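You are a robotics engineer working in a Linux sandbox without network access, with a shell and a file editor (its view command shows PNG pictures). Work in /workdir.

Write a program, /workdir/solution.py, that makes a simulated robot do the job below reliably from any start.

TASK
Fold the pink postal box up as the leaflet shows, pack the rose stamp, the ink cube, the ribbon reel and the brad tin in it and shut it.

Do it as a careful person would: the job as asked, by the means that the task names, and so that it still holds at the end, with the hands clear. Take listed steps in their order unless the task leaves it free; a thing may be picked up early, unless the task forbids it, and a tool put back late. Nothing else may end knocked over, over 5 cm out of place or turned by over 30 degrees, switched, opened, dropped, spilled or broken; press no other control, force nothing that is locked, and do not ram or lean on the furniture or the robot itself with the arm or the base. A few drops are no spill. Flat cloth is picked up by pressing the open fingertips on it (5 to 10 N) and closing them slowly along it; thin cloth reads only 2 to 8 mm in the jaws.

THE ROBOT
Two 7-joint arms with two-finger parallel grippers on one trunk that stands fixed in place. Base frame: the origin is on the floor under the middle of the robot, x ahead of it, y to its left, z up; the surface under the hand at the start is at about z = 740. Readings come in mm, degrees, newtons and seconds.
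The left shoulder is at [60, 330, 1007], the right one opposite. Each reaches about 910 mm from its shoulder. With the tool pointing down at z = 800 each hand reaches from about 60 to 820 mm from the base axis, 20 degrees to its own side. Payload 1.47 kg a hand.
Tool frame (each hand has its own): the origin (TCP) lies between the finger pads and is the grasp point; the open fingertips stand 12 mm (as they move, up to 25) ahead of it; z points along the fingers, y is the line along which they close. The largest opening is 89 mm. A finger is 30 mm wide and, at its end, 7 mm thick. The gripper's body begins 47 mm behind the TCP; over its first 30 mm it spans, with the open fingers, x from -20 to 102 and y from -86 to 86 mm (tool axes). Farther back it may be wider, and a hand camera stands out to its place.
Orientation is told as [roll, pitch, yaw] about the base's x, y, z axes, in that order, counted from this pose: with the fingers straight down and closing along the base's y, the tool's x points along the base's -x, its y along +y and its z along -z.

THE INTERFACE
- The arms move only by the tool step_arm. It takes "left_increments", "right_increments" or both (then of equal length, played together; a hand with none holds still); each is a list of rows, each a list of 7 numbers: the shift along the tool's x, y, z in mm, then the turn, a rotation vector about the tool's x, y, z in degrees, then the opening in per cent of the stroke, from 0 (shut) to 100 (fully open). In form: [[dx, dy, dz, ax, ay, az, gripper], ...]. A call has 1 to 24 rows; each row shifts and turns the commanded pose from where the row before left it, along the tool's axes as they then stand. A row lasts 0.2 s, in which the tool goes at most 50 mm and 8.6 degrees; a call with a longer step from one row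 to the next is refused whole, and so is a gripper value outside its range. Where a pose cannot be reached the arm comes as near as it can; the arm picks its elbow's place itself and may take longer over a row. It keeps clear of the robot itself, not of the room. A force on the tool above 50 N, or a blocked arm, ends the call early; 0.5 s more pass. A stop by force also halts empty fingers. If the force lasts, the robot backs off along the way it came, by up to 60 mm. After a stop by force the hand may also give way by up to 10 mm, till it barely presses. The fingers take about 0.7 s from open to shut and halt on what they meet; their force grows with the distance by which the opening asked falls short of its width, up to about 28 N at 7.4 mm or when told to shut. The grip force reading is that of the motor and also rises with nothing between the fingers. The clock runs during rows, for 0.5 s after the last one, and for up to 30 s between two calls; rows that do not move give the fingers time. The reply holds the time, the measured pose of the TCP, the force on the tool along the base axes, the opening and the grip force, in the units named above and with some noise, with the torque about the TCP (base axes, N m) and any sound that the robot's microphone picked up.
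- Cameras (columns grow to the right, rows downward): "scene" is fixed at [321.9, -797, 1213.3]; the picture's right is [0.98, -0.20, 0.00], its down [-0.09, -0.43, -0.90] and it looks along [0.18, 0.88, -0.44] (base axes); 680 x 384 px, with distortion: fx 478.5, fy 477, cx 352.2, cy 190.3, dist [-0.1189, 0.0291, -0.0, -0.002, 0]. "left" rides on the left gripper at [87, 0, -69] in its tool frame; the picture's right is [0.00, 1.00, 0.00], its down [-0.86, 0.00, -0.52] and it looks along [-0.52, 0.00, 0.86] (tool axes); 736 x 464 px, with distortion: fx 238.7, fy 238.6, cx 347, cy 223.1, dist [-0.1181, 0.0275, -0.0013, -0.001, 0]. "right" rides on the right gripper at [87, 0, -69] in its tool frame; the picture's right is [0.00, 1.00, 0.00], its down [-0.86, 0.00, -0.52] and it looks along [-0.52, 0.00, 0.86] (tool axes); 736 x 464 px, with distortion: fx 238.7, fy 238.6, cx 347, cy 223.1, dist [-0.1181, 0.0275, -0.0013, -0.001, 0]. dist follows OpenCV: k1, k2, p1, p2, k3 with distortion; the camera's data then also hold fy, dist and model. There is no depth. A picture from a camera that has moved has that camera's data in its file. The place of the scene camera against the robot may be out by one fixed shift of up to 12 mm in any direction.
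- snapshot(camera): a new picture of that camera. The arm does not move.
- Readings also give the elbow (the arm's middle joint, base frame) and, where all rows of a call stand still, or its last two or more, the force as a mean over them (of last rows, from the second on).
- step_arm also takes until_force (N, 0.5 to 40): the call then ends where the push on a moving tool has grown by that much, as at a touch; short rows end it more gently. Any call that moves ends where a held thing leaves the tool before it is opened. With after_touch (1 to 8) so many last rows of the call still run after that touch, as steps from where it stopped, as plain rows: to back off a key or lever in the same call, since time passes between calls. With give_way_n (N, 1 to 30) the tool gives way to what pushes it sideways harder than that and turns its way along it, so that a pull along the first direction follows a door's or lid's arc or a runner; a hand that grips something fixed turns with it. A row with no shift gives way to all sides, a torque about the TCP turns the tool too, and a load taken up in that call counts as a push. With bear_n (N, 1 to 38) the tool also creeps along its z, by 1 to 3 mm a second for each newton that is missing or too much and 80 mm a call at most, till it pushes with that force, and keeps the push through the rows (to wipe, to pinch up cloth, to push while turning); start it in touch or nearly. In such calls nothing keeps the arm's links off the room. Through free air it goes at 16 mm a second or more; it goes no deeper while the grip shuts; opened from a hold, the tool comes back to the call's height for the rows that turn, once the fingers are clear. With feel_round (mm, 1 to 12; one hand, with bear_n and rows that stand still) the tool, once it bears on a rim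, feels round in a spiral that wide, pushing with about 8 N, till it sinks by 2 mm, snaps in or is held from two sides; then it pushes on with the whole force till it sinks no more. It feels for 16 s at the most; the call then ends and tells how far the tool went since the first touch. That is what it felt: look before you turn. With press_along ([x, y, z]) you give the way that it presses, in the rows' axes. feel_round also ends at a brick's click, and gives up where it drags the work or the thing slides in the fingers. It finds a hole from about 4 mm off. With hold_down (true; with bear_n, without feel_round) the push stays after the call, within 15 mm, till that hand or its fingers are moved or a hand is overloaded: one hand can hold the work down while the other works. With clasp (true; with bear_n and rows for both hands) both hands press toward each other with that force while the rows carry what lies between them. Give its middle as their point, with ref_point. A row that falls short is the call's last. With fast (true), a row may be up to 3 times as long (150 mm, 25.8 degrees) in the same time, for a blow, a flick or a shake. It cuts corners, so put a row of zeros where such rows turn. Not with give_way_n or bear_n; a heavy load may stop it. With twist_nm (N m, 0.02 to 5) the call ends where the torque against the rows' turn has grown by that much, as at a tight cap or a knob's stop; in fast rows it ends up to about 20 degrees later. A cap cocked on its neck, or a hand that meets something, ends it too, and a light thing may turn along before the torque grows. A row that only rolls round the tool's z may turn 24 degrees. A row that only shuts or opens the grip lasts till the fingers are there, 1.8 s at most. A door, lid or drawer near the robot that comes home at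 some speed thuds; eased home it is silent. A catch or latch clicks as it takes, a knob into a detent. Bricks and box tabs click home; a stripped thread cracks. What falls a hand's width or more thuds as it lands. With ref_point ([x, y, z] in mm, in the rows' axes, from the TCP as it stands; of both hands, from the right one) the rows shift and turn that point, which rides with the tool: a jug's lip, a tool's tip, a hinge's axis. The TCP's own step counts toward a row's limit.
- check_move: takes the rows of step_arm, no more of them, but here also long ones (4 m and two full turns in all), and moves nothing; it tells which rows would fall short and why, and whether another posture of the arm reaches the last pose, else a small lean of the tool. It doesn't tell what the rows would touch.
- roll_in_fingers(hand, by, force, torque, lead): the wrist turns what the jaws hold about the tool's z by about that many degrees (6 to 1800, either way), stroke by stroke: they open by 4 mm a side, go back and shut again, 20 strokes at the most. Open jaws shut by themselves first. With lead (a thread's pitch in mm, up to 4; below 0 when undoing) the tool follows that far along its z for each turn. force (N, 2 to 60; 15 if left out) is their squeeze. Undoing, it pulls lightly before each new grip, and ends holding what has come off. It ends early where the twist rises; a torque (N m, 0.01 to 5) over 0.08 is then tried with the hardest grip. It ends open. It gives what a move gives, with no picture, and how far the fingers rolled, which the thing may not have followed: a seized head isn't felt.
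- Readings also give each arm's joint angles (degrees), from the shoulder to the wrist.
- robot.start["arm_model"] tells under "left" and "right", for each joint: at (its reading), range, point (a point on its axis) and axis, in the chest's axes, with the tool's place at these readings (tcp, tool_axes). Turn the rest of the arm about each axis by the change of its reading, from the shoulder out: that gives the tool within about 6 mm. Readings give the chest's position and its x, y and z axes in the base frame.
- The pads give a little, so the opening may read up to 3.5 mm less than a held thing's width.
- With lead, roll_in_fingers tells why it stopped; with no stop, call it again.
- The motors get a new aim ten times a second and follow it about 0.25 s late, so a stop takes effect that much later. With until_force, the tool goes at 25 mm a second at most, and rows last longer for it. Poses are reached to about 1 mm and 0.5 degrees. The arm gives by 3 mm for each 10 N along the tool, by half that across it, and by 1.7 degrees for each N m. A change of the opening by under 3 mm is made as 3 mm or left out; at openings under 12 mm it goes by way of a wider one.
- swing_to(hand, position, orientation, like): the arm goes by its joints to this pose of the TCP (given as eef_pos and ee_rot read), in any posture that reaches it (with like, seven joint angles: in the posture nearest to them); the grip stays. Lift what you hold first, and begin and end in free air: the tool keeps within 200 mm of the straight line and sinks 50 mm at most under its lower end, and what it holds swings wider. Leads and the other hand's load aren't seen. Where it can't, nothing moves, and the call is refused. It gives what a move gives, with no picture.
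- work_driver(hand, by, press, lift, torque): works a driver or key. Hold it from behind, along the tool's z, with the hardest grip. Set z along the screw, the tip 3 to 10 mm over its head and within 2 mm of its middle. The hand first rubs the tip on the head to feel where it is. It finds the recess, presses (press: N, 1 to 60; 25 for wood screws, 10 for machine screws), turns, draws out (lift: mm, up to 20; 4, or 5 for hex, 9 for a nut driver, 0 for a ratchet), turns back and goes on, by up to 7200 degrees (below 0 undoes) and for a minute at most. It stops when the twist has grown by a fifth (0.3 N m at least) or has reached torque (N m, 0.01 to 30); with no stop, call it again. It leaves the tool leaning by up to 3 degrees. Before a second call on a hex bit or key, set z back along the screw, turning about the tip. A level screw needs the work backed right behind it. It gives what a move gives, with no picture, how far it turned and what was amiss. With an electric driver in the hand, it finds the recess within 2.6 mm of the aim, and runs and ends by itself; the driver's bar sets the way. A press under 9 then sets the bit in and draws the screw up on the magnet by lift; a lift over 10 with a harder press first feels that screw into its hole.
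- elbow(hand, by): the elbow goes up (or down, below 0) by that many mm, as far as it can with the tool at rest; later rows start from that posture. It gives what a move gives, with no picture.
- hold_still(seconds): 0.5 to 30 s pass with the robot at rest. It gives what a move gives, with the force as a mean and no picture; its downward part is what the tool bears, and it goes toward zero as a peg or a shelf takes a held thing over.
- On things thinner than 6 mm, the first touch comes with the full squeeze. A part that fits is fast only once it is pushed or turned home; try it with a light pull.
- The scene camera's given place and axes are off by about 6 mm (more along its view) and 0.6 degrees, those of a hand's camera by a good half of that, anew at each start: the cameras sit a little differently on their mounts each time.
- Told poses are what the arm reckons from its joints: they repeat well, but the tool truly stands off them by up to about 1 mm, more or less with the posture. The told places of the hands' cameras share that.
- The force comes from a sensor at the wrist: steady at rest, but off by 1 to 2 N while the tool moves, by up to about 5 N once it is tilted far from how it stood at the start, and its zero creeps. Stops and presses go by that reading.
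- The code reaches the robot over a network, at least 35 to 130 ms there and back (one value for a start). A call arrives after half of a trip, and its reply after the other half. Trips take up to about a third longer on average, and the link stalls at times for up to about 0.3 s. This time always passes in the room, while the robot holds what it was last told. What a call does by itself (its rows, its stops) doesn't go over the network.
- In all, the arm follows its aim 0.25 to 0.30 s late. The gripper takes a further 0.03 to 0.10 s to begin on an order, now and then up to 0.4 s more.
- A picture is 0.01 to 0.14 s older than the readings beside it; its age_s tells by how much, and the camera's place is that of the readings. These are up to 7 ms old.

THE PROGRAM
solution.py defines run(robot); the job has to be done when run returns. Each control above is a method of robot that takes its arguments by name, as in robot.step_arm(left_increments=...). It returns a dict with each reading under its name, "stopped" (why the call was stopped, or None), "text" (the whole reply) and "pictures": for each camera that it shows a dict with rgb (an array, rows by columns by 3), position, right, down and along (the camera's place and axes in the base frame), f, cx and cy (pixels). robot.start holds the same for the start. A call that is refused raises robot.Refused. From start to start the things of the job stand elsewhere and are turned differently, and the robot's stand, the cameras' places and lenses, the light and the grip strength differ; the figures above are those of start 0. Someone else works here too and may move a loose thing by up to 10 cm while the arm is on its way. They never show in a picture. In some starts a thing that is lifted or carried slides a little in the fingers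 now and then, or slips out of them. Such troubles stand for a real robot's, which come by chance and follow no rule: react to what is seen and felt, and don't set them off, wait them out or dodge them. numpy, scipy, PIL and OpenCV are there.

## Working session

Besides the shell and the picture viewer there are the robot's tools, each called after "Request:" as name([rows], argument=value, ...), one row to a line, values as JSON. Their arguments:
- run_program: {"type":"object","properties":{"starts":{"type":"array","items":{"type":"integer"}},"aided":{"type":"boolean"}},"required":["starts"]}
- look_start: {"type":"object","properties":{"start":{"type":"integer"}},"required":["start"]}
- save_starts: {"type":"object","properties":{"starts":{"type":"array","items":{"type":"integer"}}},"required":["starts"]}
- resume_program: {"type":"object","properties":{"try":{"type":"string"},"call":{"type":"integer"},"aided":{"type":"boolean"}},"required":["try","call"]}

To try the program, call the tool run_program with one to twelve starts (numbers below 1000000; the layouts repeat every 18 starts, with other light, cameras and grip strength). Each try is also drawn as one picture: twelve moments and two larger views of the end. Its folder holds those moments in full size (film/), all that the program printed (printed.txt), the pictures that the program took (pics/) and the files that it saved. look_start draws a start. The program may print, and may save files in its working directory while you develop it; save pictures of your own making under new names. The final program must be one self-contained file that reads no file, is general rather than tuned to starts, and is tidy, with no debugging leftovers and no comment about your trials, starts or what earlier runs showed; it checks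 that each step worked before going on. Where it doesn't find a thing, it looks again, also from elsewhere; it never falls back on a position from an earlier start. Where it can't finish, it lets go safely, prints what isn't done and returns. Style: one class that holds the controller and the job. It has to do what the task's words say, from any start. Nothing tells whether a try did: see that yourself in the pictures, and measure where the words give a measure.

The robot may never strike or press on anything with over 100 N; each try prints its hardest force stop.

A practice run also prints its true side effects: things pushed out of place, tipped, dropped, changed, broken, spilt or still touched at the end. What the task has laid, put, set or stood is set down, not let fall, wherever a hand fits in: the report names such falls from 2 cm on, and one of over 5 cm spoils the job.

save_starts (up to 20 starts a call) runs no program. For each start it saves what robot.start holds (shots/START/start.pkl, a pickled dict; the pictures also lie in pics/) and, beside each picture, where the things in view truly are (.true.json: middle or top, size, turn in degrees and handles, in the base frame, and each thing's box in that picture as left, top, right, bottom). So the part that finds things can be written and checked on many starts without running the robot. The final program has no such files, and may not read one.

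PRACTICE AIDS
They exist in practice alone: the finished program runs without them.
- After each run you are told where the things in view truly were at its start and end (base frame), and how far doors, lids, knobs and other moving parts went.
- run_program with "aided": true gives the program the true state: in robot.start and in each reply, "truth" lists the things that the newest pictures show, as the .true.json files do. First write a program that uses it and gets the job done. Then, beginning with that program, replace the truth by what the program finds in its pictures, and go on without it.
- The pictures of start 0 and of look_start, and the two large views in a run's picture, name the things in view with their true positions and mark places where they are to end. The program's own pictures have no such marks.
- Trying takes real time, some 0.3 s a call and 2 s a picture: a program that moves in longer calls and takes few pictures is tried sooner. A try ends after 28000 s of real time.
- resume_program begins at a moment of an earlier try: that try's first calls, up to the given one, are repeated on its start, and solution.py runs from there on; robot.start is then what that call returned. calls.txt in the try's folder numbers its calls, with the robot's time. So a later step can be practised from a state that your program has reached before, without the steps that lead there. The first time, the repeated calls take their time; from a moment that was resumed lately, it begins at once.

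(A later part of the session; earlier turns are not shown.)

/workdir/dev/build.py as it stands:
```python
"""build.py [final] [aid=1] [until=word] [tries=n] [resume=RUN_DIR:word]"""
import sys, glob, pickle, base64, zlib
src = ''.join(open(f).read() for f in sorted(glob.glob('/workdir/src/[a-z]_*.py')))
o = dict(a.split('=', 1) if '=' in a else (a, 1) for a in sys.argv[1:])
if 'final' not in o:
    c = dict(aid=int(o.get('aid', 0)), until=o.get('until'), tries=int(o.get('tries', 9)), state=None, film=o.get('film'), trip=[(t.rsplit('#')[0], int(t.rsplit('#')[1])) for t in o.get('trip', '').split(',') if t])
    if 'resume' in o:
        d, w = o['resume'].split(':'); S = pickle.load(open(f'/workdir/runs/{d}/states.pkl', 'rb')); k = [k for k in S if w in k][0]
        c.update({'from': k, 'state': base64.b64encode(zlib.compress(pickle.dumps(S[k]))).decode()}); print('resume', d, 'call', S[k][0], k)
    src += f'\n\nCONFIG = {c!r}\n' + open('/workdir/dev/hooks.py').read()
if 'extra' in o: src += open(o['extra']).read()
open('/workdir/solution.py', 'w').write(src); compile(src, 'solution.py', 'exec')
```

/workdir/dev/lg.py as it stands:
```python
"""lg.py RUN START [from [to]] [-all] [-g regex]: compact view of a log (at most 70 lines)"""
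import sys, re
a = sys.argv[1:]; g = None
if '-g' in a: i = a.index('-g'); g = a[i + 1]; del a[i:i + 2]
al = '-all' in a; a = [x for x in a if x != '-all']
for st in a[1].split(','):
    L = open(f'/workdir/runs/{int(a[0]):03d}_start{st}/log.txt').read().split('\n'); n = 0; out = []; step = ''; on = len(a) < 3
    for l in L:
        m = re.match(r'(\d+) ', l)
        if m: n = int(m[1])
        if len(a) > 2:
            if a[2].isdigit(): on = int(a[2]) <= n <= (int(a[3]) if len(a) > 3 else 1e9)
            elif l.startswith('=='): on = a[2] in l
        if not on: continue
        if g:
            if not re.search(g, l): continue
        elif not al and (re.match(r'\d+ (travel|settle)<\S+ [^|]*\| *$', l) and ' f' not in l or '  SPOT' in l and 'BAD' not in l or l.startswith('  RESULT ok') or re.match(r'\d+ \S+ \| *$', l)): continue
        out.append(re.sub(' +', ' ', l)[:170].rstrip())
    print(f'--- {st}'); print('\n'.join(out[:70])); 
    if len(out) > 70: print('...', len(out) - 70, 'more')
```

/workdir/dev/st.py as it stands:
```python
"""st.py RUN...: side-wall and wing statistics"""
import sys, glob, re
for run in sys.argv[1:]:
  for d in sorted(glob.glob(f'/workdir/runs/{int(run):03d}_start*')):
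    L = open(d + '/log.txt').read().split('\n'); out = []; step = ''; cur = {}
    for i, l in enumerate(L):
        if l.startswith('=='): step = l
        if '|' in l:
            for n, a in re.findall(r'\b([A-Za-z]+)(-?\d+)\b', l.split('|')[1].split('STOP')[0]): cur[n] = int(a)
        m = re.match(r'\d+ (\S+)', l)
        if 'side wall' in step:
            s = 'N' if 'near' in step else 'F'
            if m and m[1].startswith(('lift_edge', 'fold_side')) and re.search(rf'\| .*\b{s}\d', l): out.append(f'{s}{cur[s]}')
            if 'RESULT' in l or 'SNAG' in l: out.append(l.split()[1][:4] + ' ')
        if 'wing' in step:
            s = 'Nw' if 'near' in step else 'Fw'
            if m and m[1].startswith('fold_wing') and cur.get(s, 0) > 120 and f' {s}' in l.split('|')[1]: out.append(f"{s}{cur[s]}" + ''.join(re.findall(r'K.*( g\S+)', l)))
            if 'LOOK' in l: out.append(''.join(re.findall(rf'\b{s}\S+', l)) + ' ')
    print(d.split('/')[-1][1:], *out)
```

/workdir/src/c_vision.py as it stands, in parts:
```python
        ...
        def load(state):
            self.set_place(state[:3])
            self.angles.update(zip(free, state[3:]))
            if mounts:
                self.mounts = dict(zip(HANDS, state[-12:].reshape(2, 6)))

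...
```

View /workdir/runs/077_start104/film.png

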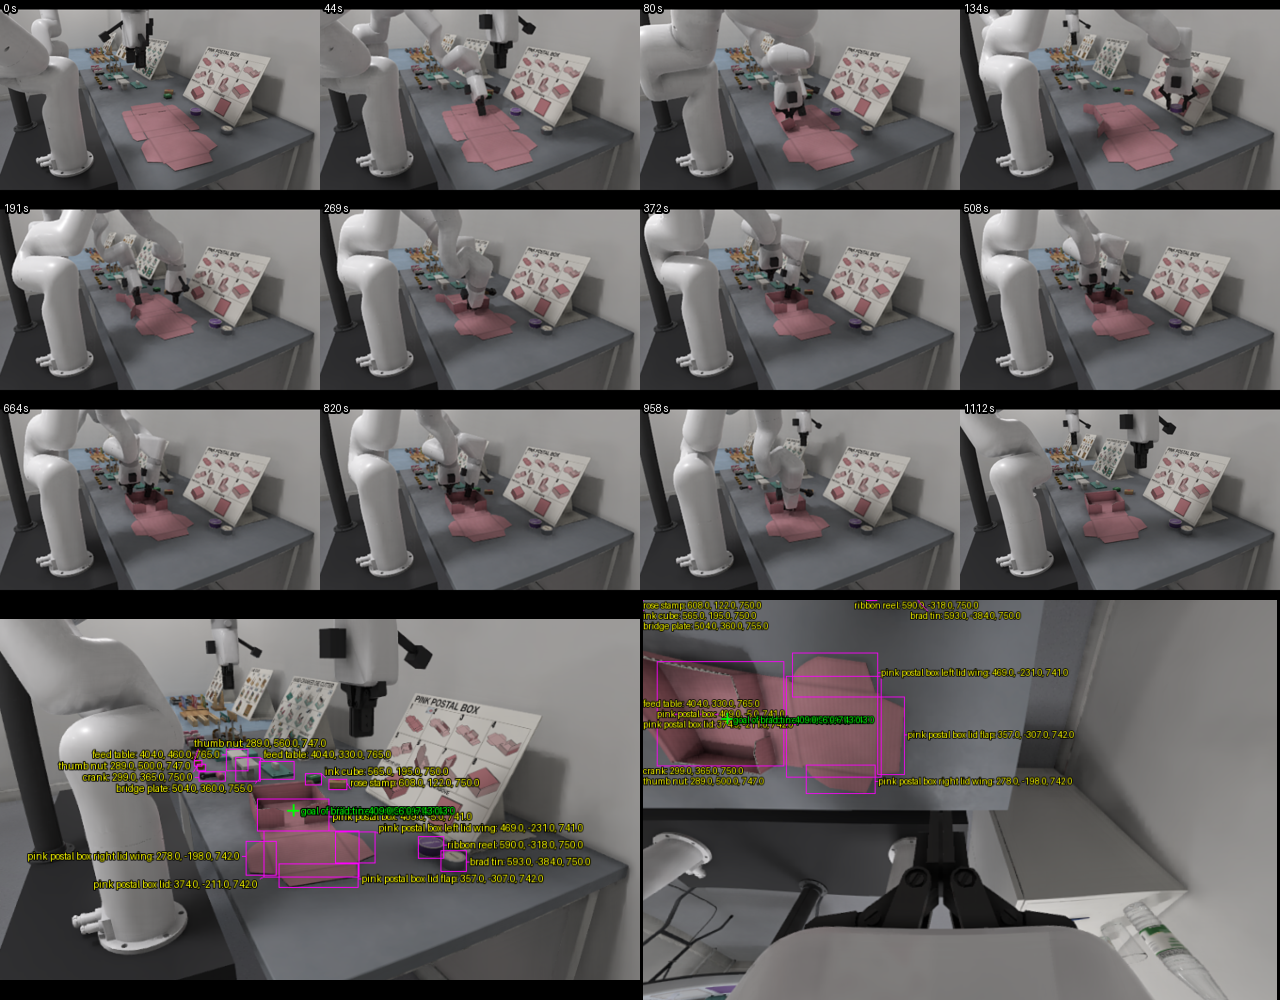

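View /workdir/runs/077_start108/film.png

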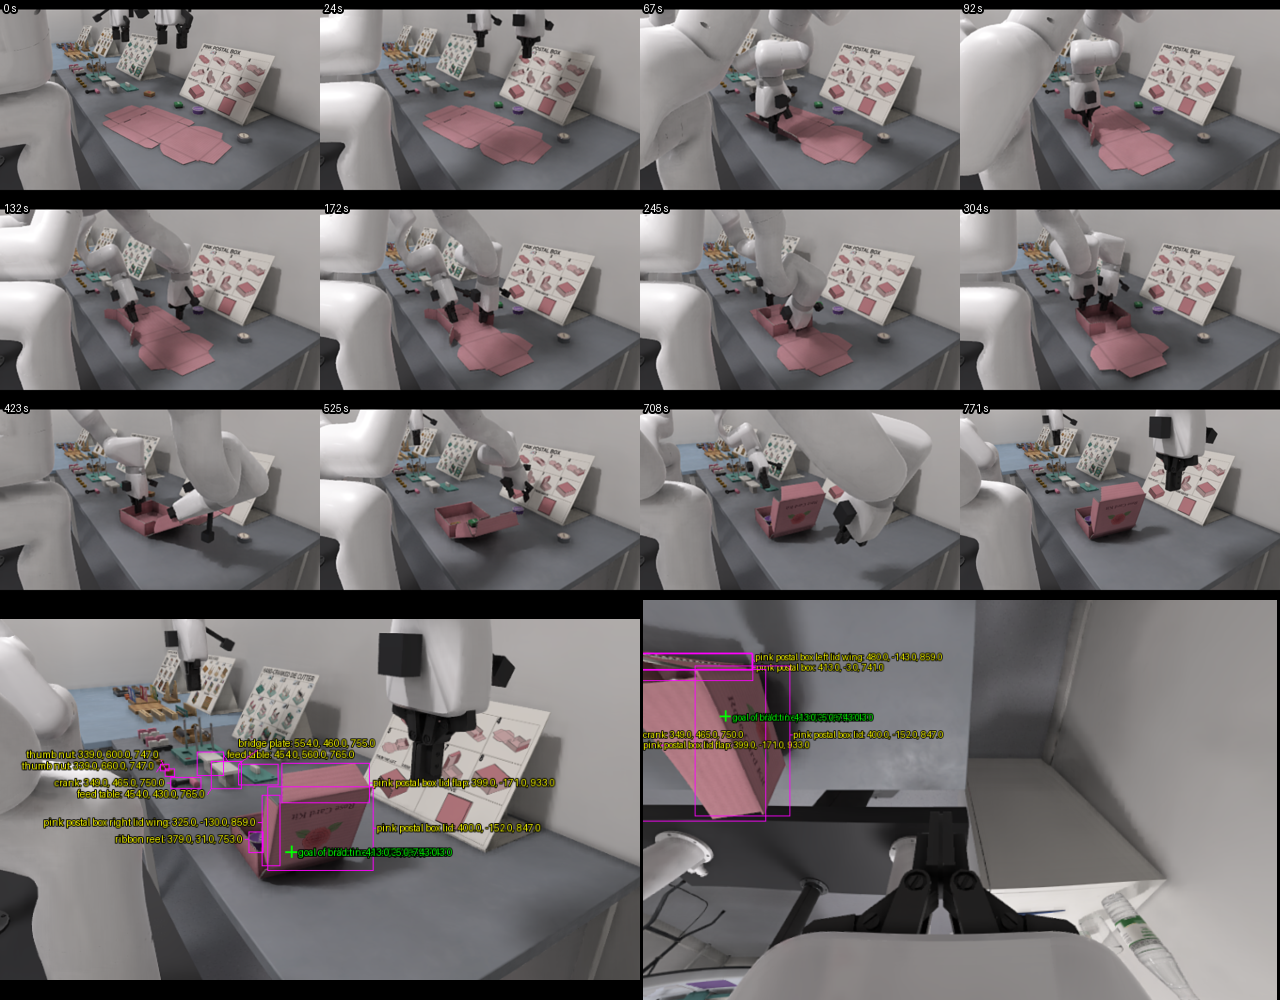

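```bash
cd /workdir; cp solution.py dev/final_077.py; python3 - <<'E'
import re
L=[l.split() for l in open('runs/077_start104/calls.txt')]
t=[float(l[1]) for l in L]
s=''
for i in range(165,330):
    s+=f"{L[i][0]}:{L[i][3][:4] if L[i][3]!='step_arm' else ''}{t[i]-t[i-1]:.1f} "
print(s)
E
cat runs/077_start104/printed.txt; python3 dev/st.py 068 070 071 076 | tail -50
```

```text
166:0.8 167:0.9 168:1.8 169:4.3 170:hold4.6 171:4.6 172:snap0.1 173:snap0.2 174:2.8 175:0.9 176:0.8 177:1.9 178:3.4 179:hold4.6 180:3.9 181:snap0.1 182:snap0.1 183:3.4 184:swin3.3 185:3.3 186:0.9 187:snap0.0 188:snap0.2 189:3.3 190:1.6 191:0.9 192:1.0 193:1.1 194:1.1 195:1.0 196:1.1 197:1.0 198:1.1 199:1.1 200:2.8 201:1.3 202:2.1 203:2.4 204:0.9 205:1.6 206:1.3 207:1.0 208:1.1 209:1.0 210:1.1 211:1.6 212:3.6 213:0.9 214:1.0 215:1.3 216:1.8 217:1.6 218:0.8 219:1.1 220:1.0 221:1.1 222:1.1 223:1.0 224:1.1 225:1.2 226:1.3 227:2.3 228:0.9 229:1.0 230:1.1 231:1.1 232:1.0 233:1.2 234:0.8 235:1.7 236:1.6 237:1.9 238:1.6 239:2.9 240:3.7 241:3.7 242:0.8 243:snap0.1 244:snap0.2 245:3.5 246:0.9 247:snap0.1 248:snap0.1 249:18.5 250:0.8 251:snap0.1 252:snap0.2 253:1.5 254:1.5 255:1.3 256:1.0 257:2.7 258:0.8 259:2.7 260:2.2 261:3.0 262:1.3 263:1.1 264:1.0 265:1.7 266:3.4 267:0.9 268:1.1 269:1.2 270:1.3 271:1.0 272:1.1 273:1.0 274:1.1 275:1.0 276:1.1 277:1.3 278:1.3 279:1.0 280:1.1 281:1.0 282:1.1 283:1.0 284:1.1 285:1.8 286:1.2 287:1.1 288:1.1 289:1.0 290:1.1 291:1.0 292:1.1 293:1.2 294:1.3 295:1.0 296:1.1 297:1.0 298:1.1 299:1.1 300:1.0 301:1.3 302:2.2 303:0.9 304:1.0 305:1.1 306:1.0 307:1.1 308:1.0 309:1.1 310:1.3 311:1.2 312:1.1 313:1.0 314:1.1 315:1.0 316:1.1 317:1.2 318:1.3 319:1.0 320:1.1 321:1.1 322:1.0 323:1.1 324:1.0 325:1.3 326:1.2 327:1.1 328:1.0 329:1.1 330:1.0 
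Stopped: could not roll the front wall in: the inner wall's tabs don't click home. Not done: roll the front wall in, fold the back wall, fold the far wing, fold the near wing, fold the flap, pack the rose stamp, pack the ink cube, pack the ribbon reel, pack the brad tin, shut the lid.
68_start36 N33 N11 N52 N147 N91 ok  F32 F11 F42 F146 F92 ok  Fw153 g3.2/24 Fw89  Nw153 g3.2/26 Nw91 
68_start37 N34 N12 N52 N147 N91 ok  F32 F11 F40 F117 stop  F147 F92 ok  Fw151 g3.7/25 Fw89  Nw153 g3.3/25 Nw90 
68_start38 N35 N12 N53 N146 N90 ok  F32 F10 F51 F146 F92 ok  Fw145 g4.8/19 Fw84  Nw153 g3.2/18 Nw91 
68_start39 N34 N11 N52 N148 N91 ok  F31 F10 F52 F146 F92 ok  Fw151 g3.6/24 Fw90  Nw153 g3.2/24 Nw90 
68_start41 N34 N11 N53 N147 N91 ok  F31 F10 F51 F146 F92 ok  Fw151 g3.7/25 Fw87  Nw153 g3.3/25 Nw90 
68_start42 N34 N12 N52 N146 N89 ok  F32 F10 F43 F146 F83 ok  Fw153 g3.3/26 Fw90  Nw153 g3.6/24 Nw91 
68_start45 N34 N11 N54 N147 N91 ok  F32 F10 F12 no  F6 F38 F14 F57 F146 F92 ok  Fw151 g3.6/25 Fw88  Nw153 g3.1/25 Nw91 
68_start46 N34 N11 N52 N148 N91 ok  F33 F11 F40 F119 stop  F146 F92 ok  Fw151 g3.6/25 Fw88  Nw153 g3.2/25 Nw91 
68_start47 N34 N11 N52 N146 N90 ok  F32 F11 F53 F146 F92 ok  Fw151 g3.5/25 Fw88  Nw153 g3.3/25 Nw90 
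68_start53 N33 N11 N51 N148 N91 ok  F32 F10 F51 F146 F92 ok  Fw152 g3.6/25 Fw89  Nw153 g3.2/25 Nw91 
70_start37 N48 N19 N58 N148 N92 ok  F46 F18 F60 F146 F92 ok 
70_start45 N48 N19 N58 N148 N91 ok  F47 F19 F60 F146 F92 ok 
70_start47 N49 N20 N60 N148 N92 ok  F46 F19 F60 F146 F92 ok 
70_start7 N48 N19 N59 N148 N92 ok  F47 F20 F60 F146 F92 ok 
71_start38 Fw148 g4.8/19 Fw86  Fw152 g3.2/18 Fw88  Nw153 g3.2/19 Nw90 
76_start36 N49 N20 N59 N148 N92 ok  F48 F20 F62 F146 test  F157 F94 ok  Fw153 g3.2/25     Fw72  Fw152 g3.2/25 Fw88  Nw153 g3.2/25 Nw91 
76_start39 N48 N20 N60 N148 N92 ok  F47 F19 F61 F146 test  F156 F94 ok  Fw151 g3.6/24     Fw73  Fw153 g3.2/24 Fw89  Nw153 g3.2/24 Nw90 
76_start47 N49 N20 N60 N148 N91 ok  F47 F19 F60 F146 test  F156 F94 ok  Fw152 g3.5/25     Fw72  Fw152 g3.3/25 Fw88  Nw153 g3.3/25 Nw90 
```

```bash
cd /workdir; python3 dev/build.py tries=2
```

```text
(no output)
```

Request:
run_program(starts=[104,105,108], aided=true)

```text
start 104: the program ran to its end; ended at 695 s after 431 calls; force stops 0; side effects: none; picture: runs/078_start104/film.png
truly, at the start (base frame, mm): pink postal box middle [409.0, -170.0, 741.0], turned 174.0 degrees; rose stamp middle [608.0, 122.0, 750.0], turned -33.0 degrees; pink postal box inside top [409.0, -171.0, 743.0], turned 174.0 degrees; ink cube middle [568.0, 57.0, 750.0], turned 0.0 degrees; ribbon reel middle [586.0, -186.0, 750.0], turned -23.0 degrees; brad tin middle [593.0, -384.0, 750.0], turned 88.0 degrees; pink postal box right back ear middle [292.0, -266.0, 741.0], turned to 0.0 degrees (shut 90.0, open 0.0); pink postal box right side middle [302.0, -159.0, 741.0], turned to -0.0 degrees (shut 90.0, open 0.0); pink postal box back wall middle [398.0, -276.0,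 741.0], turned to -0.0 degrees (shut 90.0, open 0.0); pink postal box right lid wing middle [292.0, -372.0, 741.0], turned to 0.0 degrees (shut 90.0, open 0.0); pink postal box lid middle [389.0, -378.0, 741.0], turned to 0.0 degrees (shut 90.0, open 0.0); pink postal box inner wall middle [425.0, -6.0, 741.0], turned to 0.0 degrees (shut 90.0, open 0.0); pink postal box wall top middle [422.0, -34.0, 741.0], turned to -0.0 degrees (shut 90.0, open 0.0); pink postal box right front ear middle [313.0, -52.0, 741.0], turned to -0.0 degrees (shut 90.0, open 0.0); pink postal box front wall middle [419.0, -63.0, 741.0], turned to -0.0 degrees (shut 90.0, open 0.0); pink postal box left back ear middle [505.0, -286.0, 741.0], turned to 0.0 degrees (shut 90.0, open 0.0)
truly, at the end (base frame, mm): pink postal box middle [416.0, 10.0, 741.0], turned 177.0 degrees; pink postal box wall top middle [420.0, 88.0, 793.0], turned to 89.2 degrees (shut 90.0, open 0.0); pink postal box front wall middle [421.0, 91.0, 767.0], turned to 89.4 degrees (shut 90.0, open 0.0); pink postal box lid flap middle [420.0, 80.0, 771.0], turned to 87.2 degrees (shut 90.0, open 0.0); pink postal box inner wall middle [420.0, 84.0, 767.0], turned to 90.0 degrees (shut 90.0, open 0.0); pink postal box back wall middle [412.0, -73.0, 767.0], turned to 87.5 degrees (shut 90.0, open 0.0); pink postal box lid middle [416.0, 2.0, 792.0], turned to 92.5 degrees (shut 90.0, open 0.0); pink postal box left lid wing middle [493.0, 1.0, 773.0], turned to 88.7 degrees (shut 90.0, open 0.0); pink postal box left side middle [497.0, 5.0, 767.0], turned to 91.3 degrees (shut 90.0, open 0.0); pink postal box right lid wing middle [339.0, 10.0, 773.0], turned to 89.3 degrees (shut 90.0, open 0.0); pink postal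 box right side middle [335.0, 14.0, 767.0], turned to 91.4 degrees (shut 90.0, open 0.0); feed table middle [404.0, 330.0, 765.0], turned -90.0 degrees; bridge plate middle [504.0, 360.0, 755.0], turned -90.0 degrees; crank middle [299.0, 365.0, 750.0], turned 0.0 degrees; postal box leaflet middle [749.0, -160.0, 873.0], turned -92.0 degrees; feed table middle [404.0, 460.0, 765.0], turned -90.0 degrees
truly, parts that move: pink postal box right back ear turns from 90 (shut) to 0 (open) degrees: 0 at the start, -71.9 to 157.1 on the way, 89.5 at the end; pink postal box right side turns from 90 (shut) to 0 (open) degrees: -0 at the start, -0 to 158.9 on the way, 91.4 at the end; pink postal box back wall turns from 90 (shut) to 0 (open) degrees: -0 at the start, -2 to 90.5 on the way, 87.5 at the end; pink postal box right lid wing turns from 90 (shut) to 0 (open) degrees: 0 at the start, -0.3 to 152.8 on the way, 89.3 at the end; pink postal box lid turns from 90 (shut) to 0 (open) degrees: 0 at the start, -5.1 to 92.5 on the way, 92.5 at the end; pink postal box inner wall turns from 90 (shut) to 0 (open) degrees: 0 at the start, 0 to 138.7 on the way, 90 at the end; pink postal box wall top turns from 90 (shut) to 0 (open) degrees: -0 at the start, -0 to 94.4 on the way, 89.2 at the end; pink postal box right front ear turns from 90 (shut) to 0 (open) degrees: -0 at the start, -72 to 158.1 on the way, 89.6 at the end
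The box is folded, packed and shut.
end 431 calls 694 s fw89 wt89 iw90 bw88 lid92 fl87 N91 Nw89 Nbe90 Nfe90 F91 Fw89 Fbe90 Ffe90

start 105: the program ran to its end; ended at 694 s after 429 calls; force stops 0; side effects: none; picture: runs/078_start105/film.png
truly, at the start (base frame, mm): pink postal box middle [400.0, 9.0, 741.0], turned -178.0 degrees; rose stamp middle [636.0, -146.0, 750.0], turned -5.0 degrees; pink postal box inside top [400.0, 8.0, 743.0], turned -178.0 degrees; ink cube middle [584.0, 6.0, 750.0], turned 98.0 degrees; ribbon reel middle [597.0, -264.0, 750.0], turned 55.0 degrees; brad tin middle [643.0, -401.0, 750.0], turned -150.0 degrees; pink postal box left side middle [507.0, 14.0, 741.0], turned to -0.0 degrees (shut 90.0, open 0.0); pink postal box left front ear middle [503.0, 121.0, 741.0], turned to -0.0 degrees (shut 90.0, open 0.0); pink postal box front wall middle [396.0, 116.0, 741.0], turned to -0.0 degrees (shut 90.0, open 0.0); pink postal box wall top middle [394.0, 145.0, 741.0], turned to -0.0 degrees (shut 90.0, open 0.0); pink postal box lid flap middle [414.0, -297.0, 741.0], turned to 0.0 degrees (shut 90.0, open 0.0); pink postal box inner wall middle [393.0, 174.0, 741.0], turned to -0.0 degrees (shut 90.0, open 0.0); pink postal box left back ear middle [512.0, -93.0, 741.0], turned to 0.0 degrees (shut 90.0, open 0.0); pink postal box back wall middle [405.0, -98.0, 741.0], turned to -0.0 degrees (shut 90.0, open 0.0); pink postal box lid middle [409.0, -200.0, 741.0], turned to 0.0 degrees (shut 90.0, open 0.0); pink postal box right side middle [293.0, 5.0, 741.0], turned to -0.0 degrees (shut 90.0, open 0.0)
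truly, at the end (base frame, mm): pink postal box middle [421.0, 13.0, 741.0], turned 176.0 degrees; pink postal box wall top middle [426.0, 91.0, 793.0], turned to 89.6 degrees (shut 90.0, open 0.0); pink postal box lid flap middle [426.0, 83.0, 773.0], turned to 87.6 degrees (shut 90.0, open 0.0); pink postal box front wall middle [427.0, 95.0, 767.0], turned to 89.4 degrees (shut 90.0, open 0.0); pink postal box inner wall middle [426.0, 88.0, 767.0], turned to 89.6 degrees (shut 90.0, open 0.0); pink postal box back wall middle [416.0, -69.0, 767.0], turned to 87.5 degrees (shut 90.0, open 0.0); pink postal box lid middle [421.0, 6.0, 793.0], turned to 92.0 degrees (shut 90.0, open 0.0); pink postal box left lid wing middle [498.0, 4.0, 774.0], turned to 89.6 degrees (shut 90.0, open 0.0); pink postal box left side middle [502.0, 8.0, 767.0], turned to 91.3 degrees (shut 90.0, open 0.0); pink postal box right lid wing middle [344.0, 15.0, 774.0], turned to 88.8 degrees (shut 90.0, open 0.0); pink postal box right side middle [340.0, 19.0, 767.0], turned to 91.3 degrees (shut 90.0, open 0.0); feed table middle [454.0, 380.0, 765.0], turned -90.0 degrees; crank middle [349.0, 415.0, 750.0], turned 0.0 degrees; bridge plate middle [554.0, 410.0, 755.0], turned -90.0 degrees; feed table middle [454.0, 510.0, 765.0], turned -90.0 degrees; postal box leaflet middle [808.0, -62.0, 873.0], turned -90.0 degrees
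truly, parts that move: pink postal box left side turns from 90 (shut) to 0 (open) degrees: -0 at the start, -0 to 160 on the way, 91.3 at the end; pink postal box left front ear turns from 90 (shut) to 0 (open) degrees: -0 at the start, -75.4 to 156.8 on the way, 89.6 at the end; pink postal box front wall turns from 90 (shut) to 0 (open) degrees: -0 at the start, -0.2 to 90.6 on the way, 89.4 at the end; pink postal box wall top turns from 90 (shut) to 0 (open) degrees: -0 at the start, -0 to 94.8 on the way, 89.6 at the end; pink postal box lid flap turns from 90 (shut) to 0 (open) degrees: 0 at the start, -46.9 to 113.6 on the way, 87.6 at the end; pink postal box inner wall turns from 90 (shut) to 0 (open) degrees: -0 at the start, -0 to 138.1 on the way, 89.6 at the end; pink postal box left back ear turns from 90 (shut) to 0 (open) degrees: 0 at the start, -75.4 to 154.5 on the way, 89.5 at the end; pink postal box back wall turns from 90 (shut) to 0 (open) degrees: -0 at the start, -1.6 to 90.5 on the way, 87.5 at the end
fold the far wing [252-282] ['no', 'ok']
The box is folded, packed and shut.
end 429 calls 694 s fw89 wt90 iw90 bw88 lid92 fl88 N91 Nw89 Nbe90 Nfe90 F91 Fw90 Fbe90 Ffe90

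start 108: the program ran to its end; ended at 595 s after 389 calls; force stops 0; side effects: none; picture: runs/078_start108/film.png
truly, at the start (base frame, mm): pink postal box middle [439.0, -4.0, 741.0], turned -164.0 degrees; rose stamp middle [595.0, 272.0, 750.0], turned 115.0 degrees; pink postal box inside top [440.0, -6.0, 743.0], turned -164.0 degrees; ink cube middle [636.0, 68.0, 750.0], turned -111.0 degrees; ribbon reel middle [673.0, -29.0, 750.0], turned 141.0 degrees; brad tin middle [655.0, -295.0, 750.0], turned -135.0 degrees; pink postal box inner wall middle [393.0, 154.0, 741.0], turned to -0.0 degrees (shut 90.0, open 0.0); pink postal box wall top middle [401.0, 126.0, 741.0], turned to -0.0 degrees (shut 90.0, open 0.0); pink postal box front wall middle [409.0, 99.0, 741.0], turned to -0.0 degrees (shut 90.0, open 0.0); pink postal box left front ear middle [511.0, 129.0, 741.0], turned to -0.0 degrees (shut 90.0, open 0.0); pink postal box right lid wing middle [406.0, -235.0, 741.0], turned to 0.0 degrees (shut 90.0, open 0.0); pink postal box right back ear middle [366.0, -137.0, 741.0], turned to 0.0 degrees (shut 90.0, open 0.0); pink postal box lid middle [498.0, -205.0, 741.0], turned to 0.0 degrees (shut 90.0, open 0.0); pink postal box back wall middle [469.0, -107.0, 741.0], turned to -0.0 degrees (shut 90.0, open 0.0); pink postal box right front ear middle [306.0, 69.0, 741.0], turned to -0.0 degrees (shut 90.0, open 0.0); pink postal box lid flap middle [525.0, -299.0, 741.0], turned to 0.0 degrees (shut 90.0, open 0.0)
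truly, at the end (base frame, mm): pink postal box middle [414.0, 8.0, 741.0], turned 176.0 degrees; pink postal box wall top middle [420.0, 87.0, 793.0], turned to 89.8 degrees (shut 90.0, open 0.0); pink postal box front wall middle [420.0, 90.0, 767.0], turned to 89.4 degrees (shut 90.0, open 0.0); pink postal box back wall middle [408.0, -74.0, 767.0], turned to 87.5 degrees (shut 90.0, open 0.0); pink postal box lid flap middle [419.0, 78.0, 770.0], turned to 86.8 degrees (shut 90.0, open 0.0); pink postal box inner wall middle [419.0, 83.0, 767.0], turned to 89.4 degrees (shut 90.0, open 0.0); pink postal box lid middle [413.0, 1.0, 792.0], turned to 92.9 degrees (shut 90.0, open 0.0); pink postal box left lid wing middle [491.0, -1.0, 772.0], turned to 88.9 degrees (shut 90.0, open 0.0); pink postal box left side middle [495.0, 2.0, 767.0], turned to 91.3 degrees (shut 90.0, open 0.0); pink postal box right lid wing middle [337.0, 10.0, 772.0], turned to 89.1 degrees (shut 90.0, open 0.0); pink postal box right side middle [333.0, 14.0, 767.0], turned to 91.3 degrees (shut 90.0, open 0.0); feed table middle [454.0, 430.0, 765.0], turned -90.0 degrees; crank middle [349.0, 465.0, 750.0], turned 0.0 degrees; bridge plate middle [554.0, 460.0, 755.0], turned -90.0 degrees; postal box leaflet middle [830.0, -13.0, 873.0], turned -89.0 degrees; feed table middle [454.0, 560.0, 765.0], turned -90.0 degrees
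truly, parts that move: pink postal box inner wall turns from 90 (shut) to 0 (open) degrees: -0 at the start, -0 to 138.4 on the way, 89.4 at the end; pink postal box wall top turns from 90 (shut) to 0 (open) degrees: -0 at the start, -0 to 95 on the way, 89.8 at the end; pink postal box front wall turns from 90 (shut) to 0 (open) degrees: -0 at the start, -0.2 to 90.6 on the way, 89.4 at the end; pink postal box left front ear turns from 90 (shut) to 0 (open) degrees: -0 at the start, -74.8 to 158.7 on the way, 89.6 at the end; pink postal box right lid wing turns from 90 (shut) to 0 (open) degrees: 0 at the start, 0 to 152.4 on the way, 89.1 at the end; pink postal box right back ear turns from 90 (shut) to 0 (open) degrees: 0 at the start, -70.4 to 156.9 on the way, 89.5 at the end; pink postal box lid turns from 90 (shut) to 0 (open) degrees: 0 at the start, -4.1 to 92.9 on the way, 92.9 at the end; pink postal box back wall turns from 90 (shut) to 0 (open) degrees: -0 at the start, -1.8 to 90.5 on the way, 87.5 at the end
The box is folded, packed and shut.
end 389 calls 595 s fw89 wt90 iw89 bw88 lid93 fl87 N91 Nw89 Nbe90 Nfe90 F91 Fw89 Fbe90 Ffe90
```

```bash
cd /workdir; python3 dev/lg.py 078 104 "roll the front" | tail -48; python3 dev/st.py 078
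```

```text
197 lift_edge:1083 F30.0,198.8,-0.6 f-0,2,3 K0.1,-41.9,3.7 f-0,-1,32 |
198 lift_edge:1083 F30.0,197.9,-0.1 f1,4,4 K0.1,-41.9,3.7 f2,-0,29 |
199 lift_edge:1083 F29.9,197.6,0.0 f-1,6,4 |
200 lift_edge:1083 F29.9,197.2,-0.4 f0,9,3 K0.1,-41.9,3.6 f-2,-2,33 |
201 lift_edge:1083 F29.9,196.8,-0.4 f1,11,4 K0.1,-42.0,3.6 f1,-4,30 |
202 lift_edge:1085 F30.4,155.9,51.8 f-0,4,8 | wt13 iw65
203 lift_edge:1086 F30.8,206.6,7.5 K0.2,-42.1,3.7 f-1,-1,32 | wt3 iw29
204 roll_front:1195 F30.1,152.2,20.0 f0,5,2 | fw4 wt15 iw74
205 roll_front:1200 F29.4,62.0,76.8 f-1,0,2 | fw90 wt9 iw52
206 roll_front:1201 F29.9,51.1,75.4 f0,1,2 | wt11 iw59
207 roll_front:1202 F30.2,74.1,75.6 f-1,-1,2 g48 | fw86 iw65
208 roll_front:1212 F30.1,72.7,63.7 f0,-1,2 g52 | wt14 iw79
209 roll_front:1212 F30.1,71.6,51.6 f1,-0,3 g44 | iw98
210 roll_front:1212 F30.0,70.3,41.7 f0,-0,3 g31 | iw117
211 roll_front:1212 F29.8,73.1,33.7 f1,-3,3 g20 | fw90 wt12 iw138 Nfe90
212 roll_front:1215 F29.8,73.5,32.0 f-1,-1,9 g19 | wt15
213 withdraw<let_go:1043 K-1.7,-101.3,84.1 | wt18
214 roll_front:1217 F29.9,74.0,31.6 f-1,-1,8 g18 K-58.1,77.5,62.6 |
216 roll_front:1221 F29.8,74.0,31.1 f-2,1,9 g18 K-59.0,75.0,57.4 f0,-0,7 | wt21 iw136
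217 roll_front:1223 F30.1,74.7,29.3 f-2,0,11 g16 K-59.1,74.4,56.9 f-0,-1,17 | wt28 iw133
218 roll_front:1224 F30.1,76.8,27.3 f-1,0,9 g13.1/14 K-59.0,74.1,55.6 f-1,-3,26 | wt40 iw129
219 press_rim:1182 F29.8,78.6,22.5 g10.3/2 K-59.3,70.8,53.8 f-0,-1,2 | wt62 iw115 STOP in row 2 (left hand): the held thing left the tool; the commanded pose i
220 press_rim:1182 F28.4,78.2,22.6 f0,1,2 g12.0/11 K-59.2,71.8,52.5 f-2,-4,32 | wt70 iw106 @421,1,-1,1
221 roll_front:1228 F28.5,78.1,22.6 f-1,2,3 g12.0/11 |
222 press_rim:1182 K-59.2,71.5,52.6 f1,-1,38 |
223 roll_front:1228 F28.5,77.9,22.5 f-5,4,12 g12.0/10 |
224 press_rim:1182 K-59.2,71.5,52.6 f1,-0,42 |
225 roll_front:1228 F29.4,78.1,20.5 f-3,3,13 g12.0/10 |
226 roll_front:1223 F29.0,75.9,23.9 f1,2,-1 g14 K-59.3,73.9,53.0 f-1,-4,13 | bw-2 @418,-2,-4,3 z746
227 roll_front:1224 F29.1,76.0,23.9 f-1,1,3 g12.9/9 K-58.8,73.4,52.9 f-1,-6,22 | iw108
228 press_rim:1182 F29.1,76.7,24.0 f1,-1,2 g11.5/5 K-58.9,71.8,52.4 f1,-2,33 | bw-0 @419,0,-3,1
229 roll_front:1228 F29.1,76.8,24.0 f-1,-1,4 g11.5/5 |
230 press_rim:1182 K-58.9,71.7,52.3 f-0,-0,40 |
231 roll_front:1228 F29.5,76.8,21.2 f0,-0,6 g11.5/5 |
232 press_rim:1182 K-59.0,71.6,52.3 f-1,0,43 |
233 roll_front:1228 F30.3,76.8,17.5 f0,-1,6 g11.5/5 |
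234 roll_front:1223 F29.2,76.0,23.6 f0,2,-2 g14 K-58.9,73.9,52.8 f-1,-4,13 | bw-2 @418,0,-4,3 z745
235 roll_front:1224 F29.2,77.4,23.6 g11.3/9 K-58.6,74.1,52.5 f-2,-5,22 | iw110
236 press_rim:1182 K-58.7,72.3,52.3 f2,-0,32 | bw-0 @419,1,-3,1
237 roll_front:1228 F29.2,77.8,23.4 f1,0,4 g10.3/7 |
238 press_rim:1182 K-58.7,72.0,52.1 f-0,-0,40 |
239 roll_front:1228 F29.5,77.7,21.5 f-0,1,9 g10.3/8 | iw109
240 press_rim:1182 F29.4,78.4,19.2 f3,-2,3 g10.3/9 K-59.2,71.1,50.1 f2,-0,38 | wt90 iw90 click, click
241 roll_front:1228 F29.5,78.1,17.9 f-0,1,8 g10.3/7 | wt94 iw86
242 roll_front:1234 F29.1,77.4,19.2 g18 |
244 roll_front:1237 K-57.7,1.4,109.1 | wt93
247 roll_front:1239 F29.6,77.9,89.6 g32 |
 LOOK 249 cover 0.89 cpu 0.4 err [-0.8 0.4 0.2] Nfe92(+3) Fbe87(-3) Ffe95(+6) fw90(+1) wt90(-3) iw90(+4)
78_start104 N49 N20 N60 N149 N92 ok  F47 F19 F61 F146 F92 ok  Fw151 g3.7/25 Fw88  Nw153 g3.2/25 Nw91 
78_start105 N48 N20 N60 N149 N92 ok  F48 F19 F61 F147 F92 ok  Fw149 g4.1/21 Fw86  Fw152 g3.2/21 Fw88  Nw152 g3.6/21 Nw89 
78_start108 N48 N19 N59 N148 N91 ok  F47 F19 F61 F146 F92 ok  Fw152 g3.6/17 Fw89  Nw152 g3.6/17 Nw89 
```

```bash
cd /workdir; python3 dev/lg.py 078 105 "far wing" ; python3 dev/lg.py 078 108 "far wing"; python3 dev/lg.py 078 108 "shut the"
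```

```text
--- 105
== fold the far wing call 252
253 hold_front:1034 F-1.1,79.1,19.8 f2,1,8 g9.7/24 K2.4,-234.3,236.1 | @418,0,-3,1
254 travel<fold_wing:1300 F-1.7,79.2,19.4 f-0,1,8 g9.7/24 K119.7,-309.0,166.9 g50 |
256 fold_wing:1301 F-2.0,79.3,19.3 f0,-0,4 g9.7/24 K120.2,-219.9,103.1 g50 | lid-1
257 grip<pinch:1283 K120.0,-217.9,101.5 g2.8/21 |
258 fold_wing:1304 F-1.8,79.4,19.0 f-0,-0,6 g9.7/24 K38.8,-208.0,117.5 g4.1/21 | lid-3 fl-38 Fw149
260 fold_wing:1306 F-1.6,79.5,19.0 f2,-0,6 g9.7/24 K76.8,-193.4,137.3 g3.2/21 | fl-20 Fw89
261 grip<fold_wing:1307 F-2.3,79.6,19.0 f1,-0,3 g9.7/24 K76.5,-193.7,137.6 g36 | Fw88
262 fold_wing:1308 K76.3,-285.6,205.2 g36 |
263 park:398 F-2.4,79.8,18.8 f-2,0,5 g9.7/24 K-20.5,-399.5,265.9 | bw35
264 unwind:390 F-2.4,79.7,18.6 f1,0,3 g9.7/24 K-19.6,-400.8,265.5 |
 UNWIND right [32.3, -37.2, -34.0]
265 travel<look_at_lid:1278 F-2.4,79.7,18.6 f-1,0,4 g9.7/24 K0.1,-234.6,235.6 |
 LOOK 268 cover 0.91 cpu 1.1 err [-0.3 -0.2 0.1] bw34 Fw86 fl-19(+0)
 RESULT no
269 hold_front:1034 K3.1,-235.4,235.6 | @414,1,-3,1
272 fold_wing:1301 F-2.1,79.8,18.2 g9.7/24 K80.0,-201.4,130.2 g50 |
273 grip<pinch:1283 F-1.8,79.4,18.2 f0,0,7 g9.7/24 K79.4,-199.4,129.7 g3.2/21 | Fw85
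274 fold_wing:1304 F-2.2,79.4,18.2 f0,-1,3 g9.7/24 K38.5,-214.1,110.4 g3.2/21 | fl-47 Fw152
276 fold_wing:1306 K77.3,-200.7,130.7 g3.2/21 | fl-25 Fw89
277 grip<fold_wing:1307 F-2.3,80.1,18.2 f0,1,3 g9.7/24 K77.3,-201.1,131.4 g36 |
278 fold_wing:1308 K77.2,-297.7,194.3 g36 |
279 travel<look_at_lid:1278 F-2.3,79.8,18.2 f-1,0,3 g9.7/24 K0.7,-235.1,234.5 |
280 travel<look_at_lid:1278 F-2.3,79.7,18.1 f-1,-0,2 g9.7/24 |
 LOOK 282 cover 0.91 cpu 0.9 err [ 0.1 -0.6 0.1] bw34 Fw88 fl-25(+0)
--- 108
== fold the far wing call 234
235 hold_front:1034 K1.8,-234.3,235.8 | @413,-1,-4,0
237 travel<fold_wing:1300 F-1.0,78.6,21.2 f-2,2,8 g9.6/20 |
238 fold_wing:1301 F-1.0,78.6,21.1 f-1,1,5 g9.6/20 K120.1,-218.0,105.3 g50 | lid-0
239 grip<pinch:1283 F-1.1,78.6,21.0 f0,0,4 g9.6/20 K119.8,-216.0,104.2 g2.8/17 |
240 fold_wing:1304 F-1.4,78.0,20.8 f-2,0,6 g9.6/20 K38.3,-206.5,119.8 g3.6/17 | lid-4 fl-44 Fw152
 LIMIT right [78.9, -38.2, -87.4, 148.6, 23.1, 38.1, -174.8]
241 wait<fold_wing:1305 F-1.4,78.1,20.8 f-1,-0,5 g9.6/19 |
242 fold_wing:1306 F-1.1,77.9,20.8 f-0,-0,7 g9.6/20 K76.7,-191.4,139.6 g3.2/17 | lid-2 fl-24 Fw90 @412,-3,-4,1
243 grip<fold_wing:1307 F-1.1,78.3,20.8 f-3,1,11 g9.6/20 K76.9,-191.9,139.9 g36 |
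244 fold_wing:1308 F-1.2,78.4,20.7 f-1,1,5 g9.6/20 K75.6,-281.9,209.2 g36 |
246 travel<look_at_lid:1278 F-1.4,78.8,20.3 f-1,0,3 g9.6/20 |
 LOOK 248 cover 0.92 cpu 1.2 err [-0.8 -0.1 -0.3] bw35 Fw89 fl-25(-1)
--- 108
== shut the lid call 365
 LOOK 369 cover 0.92 cpu 0.5 err [ 0.3 -1.8 -0.4] bw27 lid3(+3) fl61(-3)
370 shut:1369 F0.3,88.0,34.7 K0.2,-263.9,44.2 |
371 shut:1371 K0.3,-61.0,105.3 f1,-2,2 | bw90 lid21
372 shut:1374 F0.4,88.4,34.9 f-0,2,0 K0.3,-73.1,73.1 f0,-2,0 g82 | lid27
373 press:1362 K0.4,-52.6,60.9 f0,-2,1 g75 | lid62
374 shut:1376 F-0.1,141.7,116.4 K0.3,-52.7,60.6 g75 | @414,6,-4,0
 LOOK 376 cover 0.93 cpu 0.4 err [-0.6 -0.3 -0.3] lid61(+1) fl61(-3)
377 shut:1380 F0.5,90.1,126.5 K0.7,-53.6,62.0 g75 | lid58 @414,12,-4,0
378 shut:1381 F0.4,64.8,105.3 f0,3,1 K0.7,-54.5,62.7 f1,-2,2 g76 | bw84 lid67 fl96 @414,9,-5,0
379 press:1362 F0.6,76.8,58.9 f0,2,0 K0.3,-52.5,52.5 f0,-2,1 g72 | bw86 lid82 fl92 @414,5,-5,0 STOP in row 6 (right hand): the held thing left the tool; the commanded pos
380 press:1362 F0.5,75.2,59.1 f1,6,1 K0.3,-52.5,52.6 f-0,-5,2 g73 | fl98
381 shut:1386 F-0.8,99.9,99.8 K0.2,-50.2,52.8 g72 | fl92 @414,8,-4,0 STOP in row 2 (right hand): the held thing left the tool; the commanded pose
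382 shut:1386 F-0.4,103.6,105.2 |
383 shut:1387 K0.2,-49.8,45.4 g69 | lid93 fl87
385 shut:1389 K0.0,-98.2,115.4 g69 |
 LOOK 389 cover 0.95 cpu 0.7 err [-0.8 0. -0.3] bw88(+0) lid93(-0)
```

```bash
cd /workdir; cat > dev/wg.py <<'E'
import sys, glob, pickle
for r in sys.argv[1:]:
    for d in sorted(glob.glob(f'/workdir/runs/{r}_*')):
        try: L = pickle.load(open(d + '/looks.pkl', 'rb'))
        except Exception: continue
        s = ''
        for l in L:
            a = l['true_angles']
            if a.get('far wing', 0) > 20 or a.get('near wing', 0) > 20:
                s += f" {l['pics'][0][0]}:" + '/'.join(f"{a[k]:.1f}" if k in a else '-' for k in ('far wing', 'near wing'))
        print(d[-12:], s)
E
python3 dev/wg.py 078 068 071
cat > solution.py <<'E'
def run(robot):
    s = robot.start
    print(s['stopped'], s.get('heard'), s['left_wrist_force'], s['right_wrist_force'], s['left_grip_width'])
    print([(t['name'][16:], t.get('now')) for t in s.get('truth', []) if 'wall' in t['name']])
E
```

```text
078_start104  411:88.9/89.8 418:89.6/89.8
078_start105  414:89.6/89.6
078_start108  368:-/89.6 375:89.6/89.6
/068_start36  361:-/90.1 368:89.7/90.0
/068_start37  384:-/89.8 391:89.5/89.8
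/068_start38  358:-/89.9 373:84.5/89.8 381:-/89.8 397:83.9/89.8 405:-/89.8 420:83.5/89.8 428:-/89.8 444:83.0/89.8 452:-/89.8
/068_start39  389:89.1/- 396:89.5/89.9
/068_start41  363:-/90.0 370:89.6/90.0
/068_start42  351:90.0/90.4 383:90.0/90.4 390:90.0/90.4
/068_start45  397:88.6/89.9 404:89.6/89.9
/068_start46  413:-/90.0 420:89.6/90.0
/068_start47  411:-/89.8 418:89.6/89.8
/068_start53  373:89.5/90.0 380:89.6/90.0
/071_start38  371:89.3/90.0 378:89.6/90.0
```

Request:
resume_program(try="077_start104", call=233, aided=true)

```text
start 104: the program ran to its end; ended at 369 s after 0 calls; force stops 1, the hardest at 50 N; side effects: kit box front is still touched; kit box roll is still touched; kit box inner is still touched; picture: runs/079_start104/film.png
truly, at the start (base frame, mm): pink postal box middle [409.0, -170.0, 741.0], turned 174.0 degrees; rose stamp middle [608.0, 122.0, 750.0], turned -33.0 degrees; pink postal box inside top [409.0, -171.0, 743.0], turned 174.0 degrees; ink cube middle [568.0, 57.0, 750.0], turned 0.0 degrees; ribbon reel middle [586.0, -186.0, 750.0], turned -23.0 degrees; brad tin middle [593.0, -384.0, 750.0], turned 88.0 degrees; pink postal box right back ear middle [292.0, -266.0, 741.0], turned to 0.0 degrees (shut 90.0, open 0.0); pink postal box right side middle [302.0, -159.0, 741.0], turned to -0.0 degrees (shut 90.0, open 0.0); pink postal box back wall middle [398.0, -276.0, 741.0], turned to -0.0 degrees (shut 90.0, open 0.0); pink postal box right lid wing middle [292.0, -372.0, 741.0], turned to 0.0 degrees (shut 90.0, open 0.0); pink postal box lid middle [389.0, -378.0, 741.0], turned to 0.0 degrees (shut 90.0, open 0.0); pink postal box inner wall middle [425.0, -6.0, 741.0], turned to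 0.0 degrees (shut 90.0, open 0.0); pink postal box wall top middle [422.0, -34.0, 741.0], turned to -0.0 degrees (shut 90.0, open 0.0); pink postal box right front ear middle [313.0, -52.0, 741.0], turned to -0.0 degrees (shut 90.0, open 0.0); pink postal box front wall middle [419.0, -63.0, 741.0], turned to -0.0 degrees (shut 90.0, open 0.0); pink postal box left back ear middle [505.0, -286.0, 741.0], turned to 0.0 degrees (shut 90.0, open 0.0)
truly, at the end (base frame, mm): pink postal box middle [420.0, 2.0, 742.0], turned 177.0 degrees; rose stamp middle [608.0, 122.0, 750.0], turned -33.0 degrees; pink postal box inside top [420.0, 0.0, 743.0], turned 177.0 degrees; ink cube middle [565.0, 195.0, 750.0], turned 11.0 degrees; ribbon reel middle [590.0, -318.0, 750.0], turned -13.0 degrees; brad tin middle [593.0, -384.0, 750.0], turned 88.0 degrees; pink postal box left front ear middle [476.0, 77.0, 767.0], turned to 89.6 degrees (shut 90.0, open 0.0); pink postal box wall top middle [424.0, 80.0, 793.0], turned to 94.5 degrees (shut 90.0, open 0.0); pink postal box front wall middle [425.0, 84.0, 767.0], turned to 89.5 degrees (shut 90.0, open 0.0); pink postal box inner wall middle [424.0, 77.0, 767.0], turned to 86.0 degrees (shut 90.0, open 0.0); pink postal box right front ear middle [373.0, 83.0, 766.0], turned to 89.6 degrees (shut 90.0, open 0.0); pink postal box right side middle [339.0, 7.0, 767.0], turned to 91.4 degrees (shut 90.0, open 0.0); pink postal box left side middle [501.0, -3.0, 768.0], turned to 91.4 degrees (shut 90.0, open 0.0); pink postal box right back ear middle [363.0, -73.0, 767.0], turned to 90.7 degrees (shut 90.0, open 0.0); pink postal box left back ear middle [468.0, -80.0, 767.0], turned to 88.7 degrees (shut 90.0, open 0.0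); pink postal box back wall middle [414.0, -105.0, 742.0], turned to -0.3 degrees (shut 90.0, open 0.0)
truly, parts that move: pink postal box right back ear turns from 90 (shut) to 0 (open) degrees: 0 at the start, -70.8 to 157.1 on the way, 90.7 at the end; pink postal box right side turns from 90 (shut) to 0 (open) degrees: -0 at the start, -0 to 158.6 on the way, 91.4 at the end; pink postal box back wall turns from 90 (shut) to 0 (open) degrees: -0 at the start, -1.7 to 0.3 on the way, -0.3 at the end; pink postal box right lid wing turns from 90 (shut) to 0 (open) degrees: 0 at the start, 0 to 0 on the way, 0 at the end; pink postal box lid turns from 90 (shut) to 0 (open) degrees: 0 at the start, -0.3 to 0 on the way, -0.3 at the end; pink postal box inner wall turns from 90 (shut) to 0 (open) degrees: 0 at the start, 0 to 138.6 on the way, 86 at the end; pink postal box wall top turns from 90 (shut) to 0 (open) degrees: -0 at the start, -0 to 94.5 on the way, 94.5 at the end; pink postal box right front ear turns from 90 (shut) to 0 (open) degrees: -0 at the start, -70.8 to 158 on the way, 89.6 at the end
stopped in row 2 (right hand): the force on the tool passed its limit at 50 N (the readings are from after the stop); the commanded pose is now the measured one click, click [0.1, 1.3, -0.9] [-0.9, -0.8, 2.9] 10.8
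[('wall top', 94.5), ('front wall', 89.5), ('inner wall', 86.0), ('back wall', -0.5)]
```

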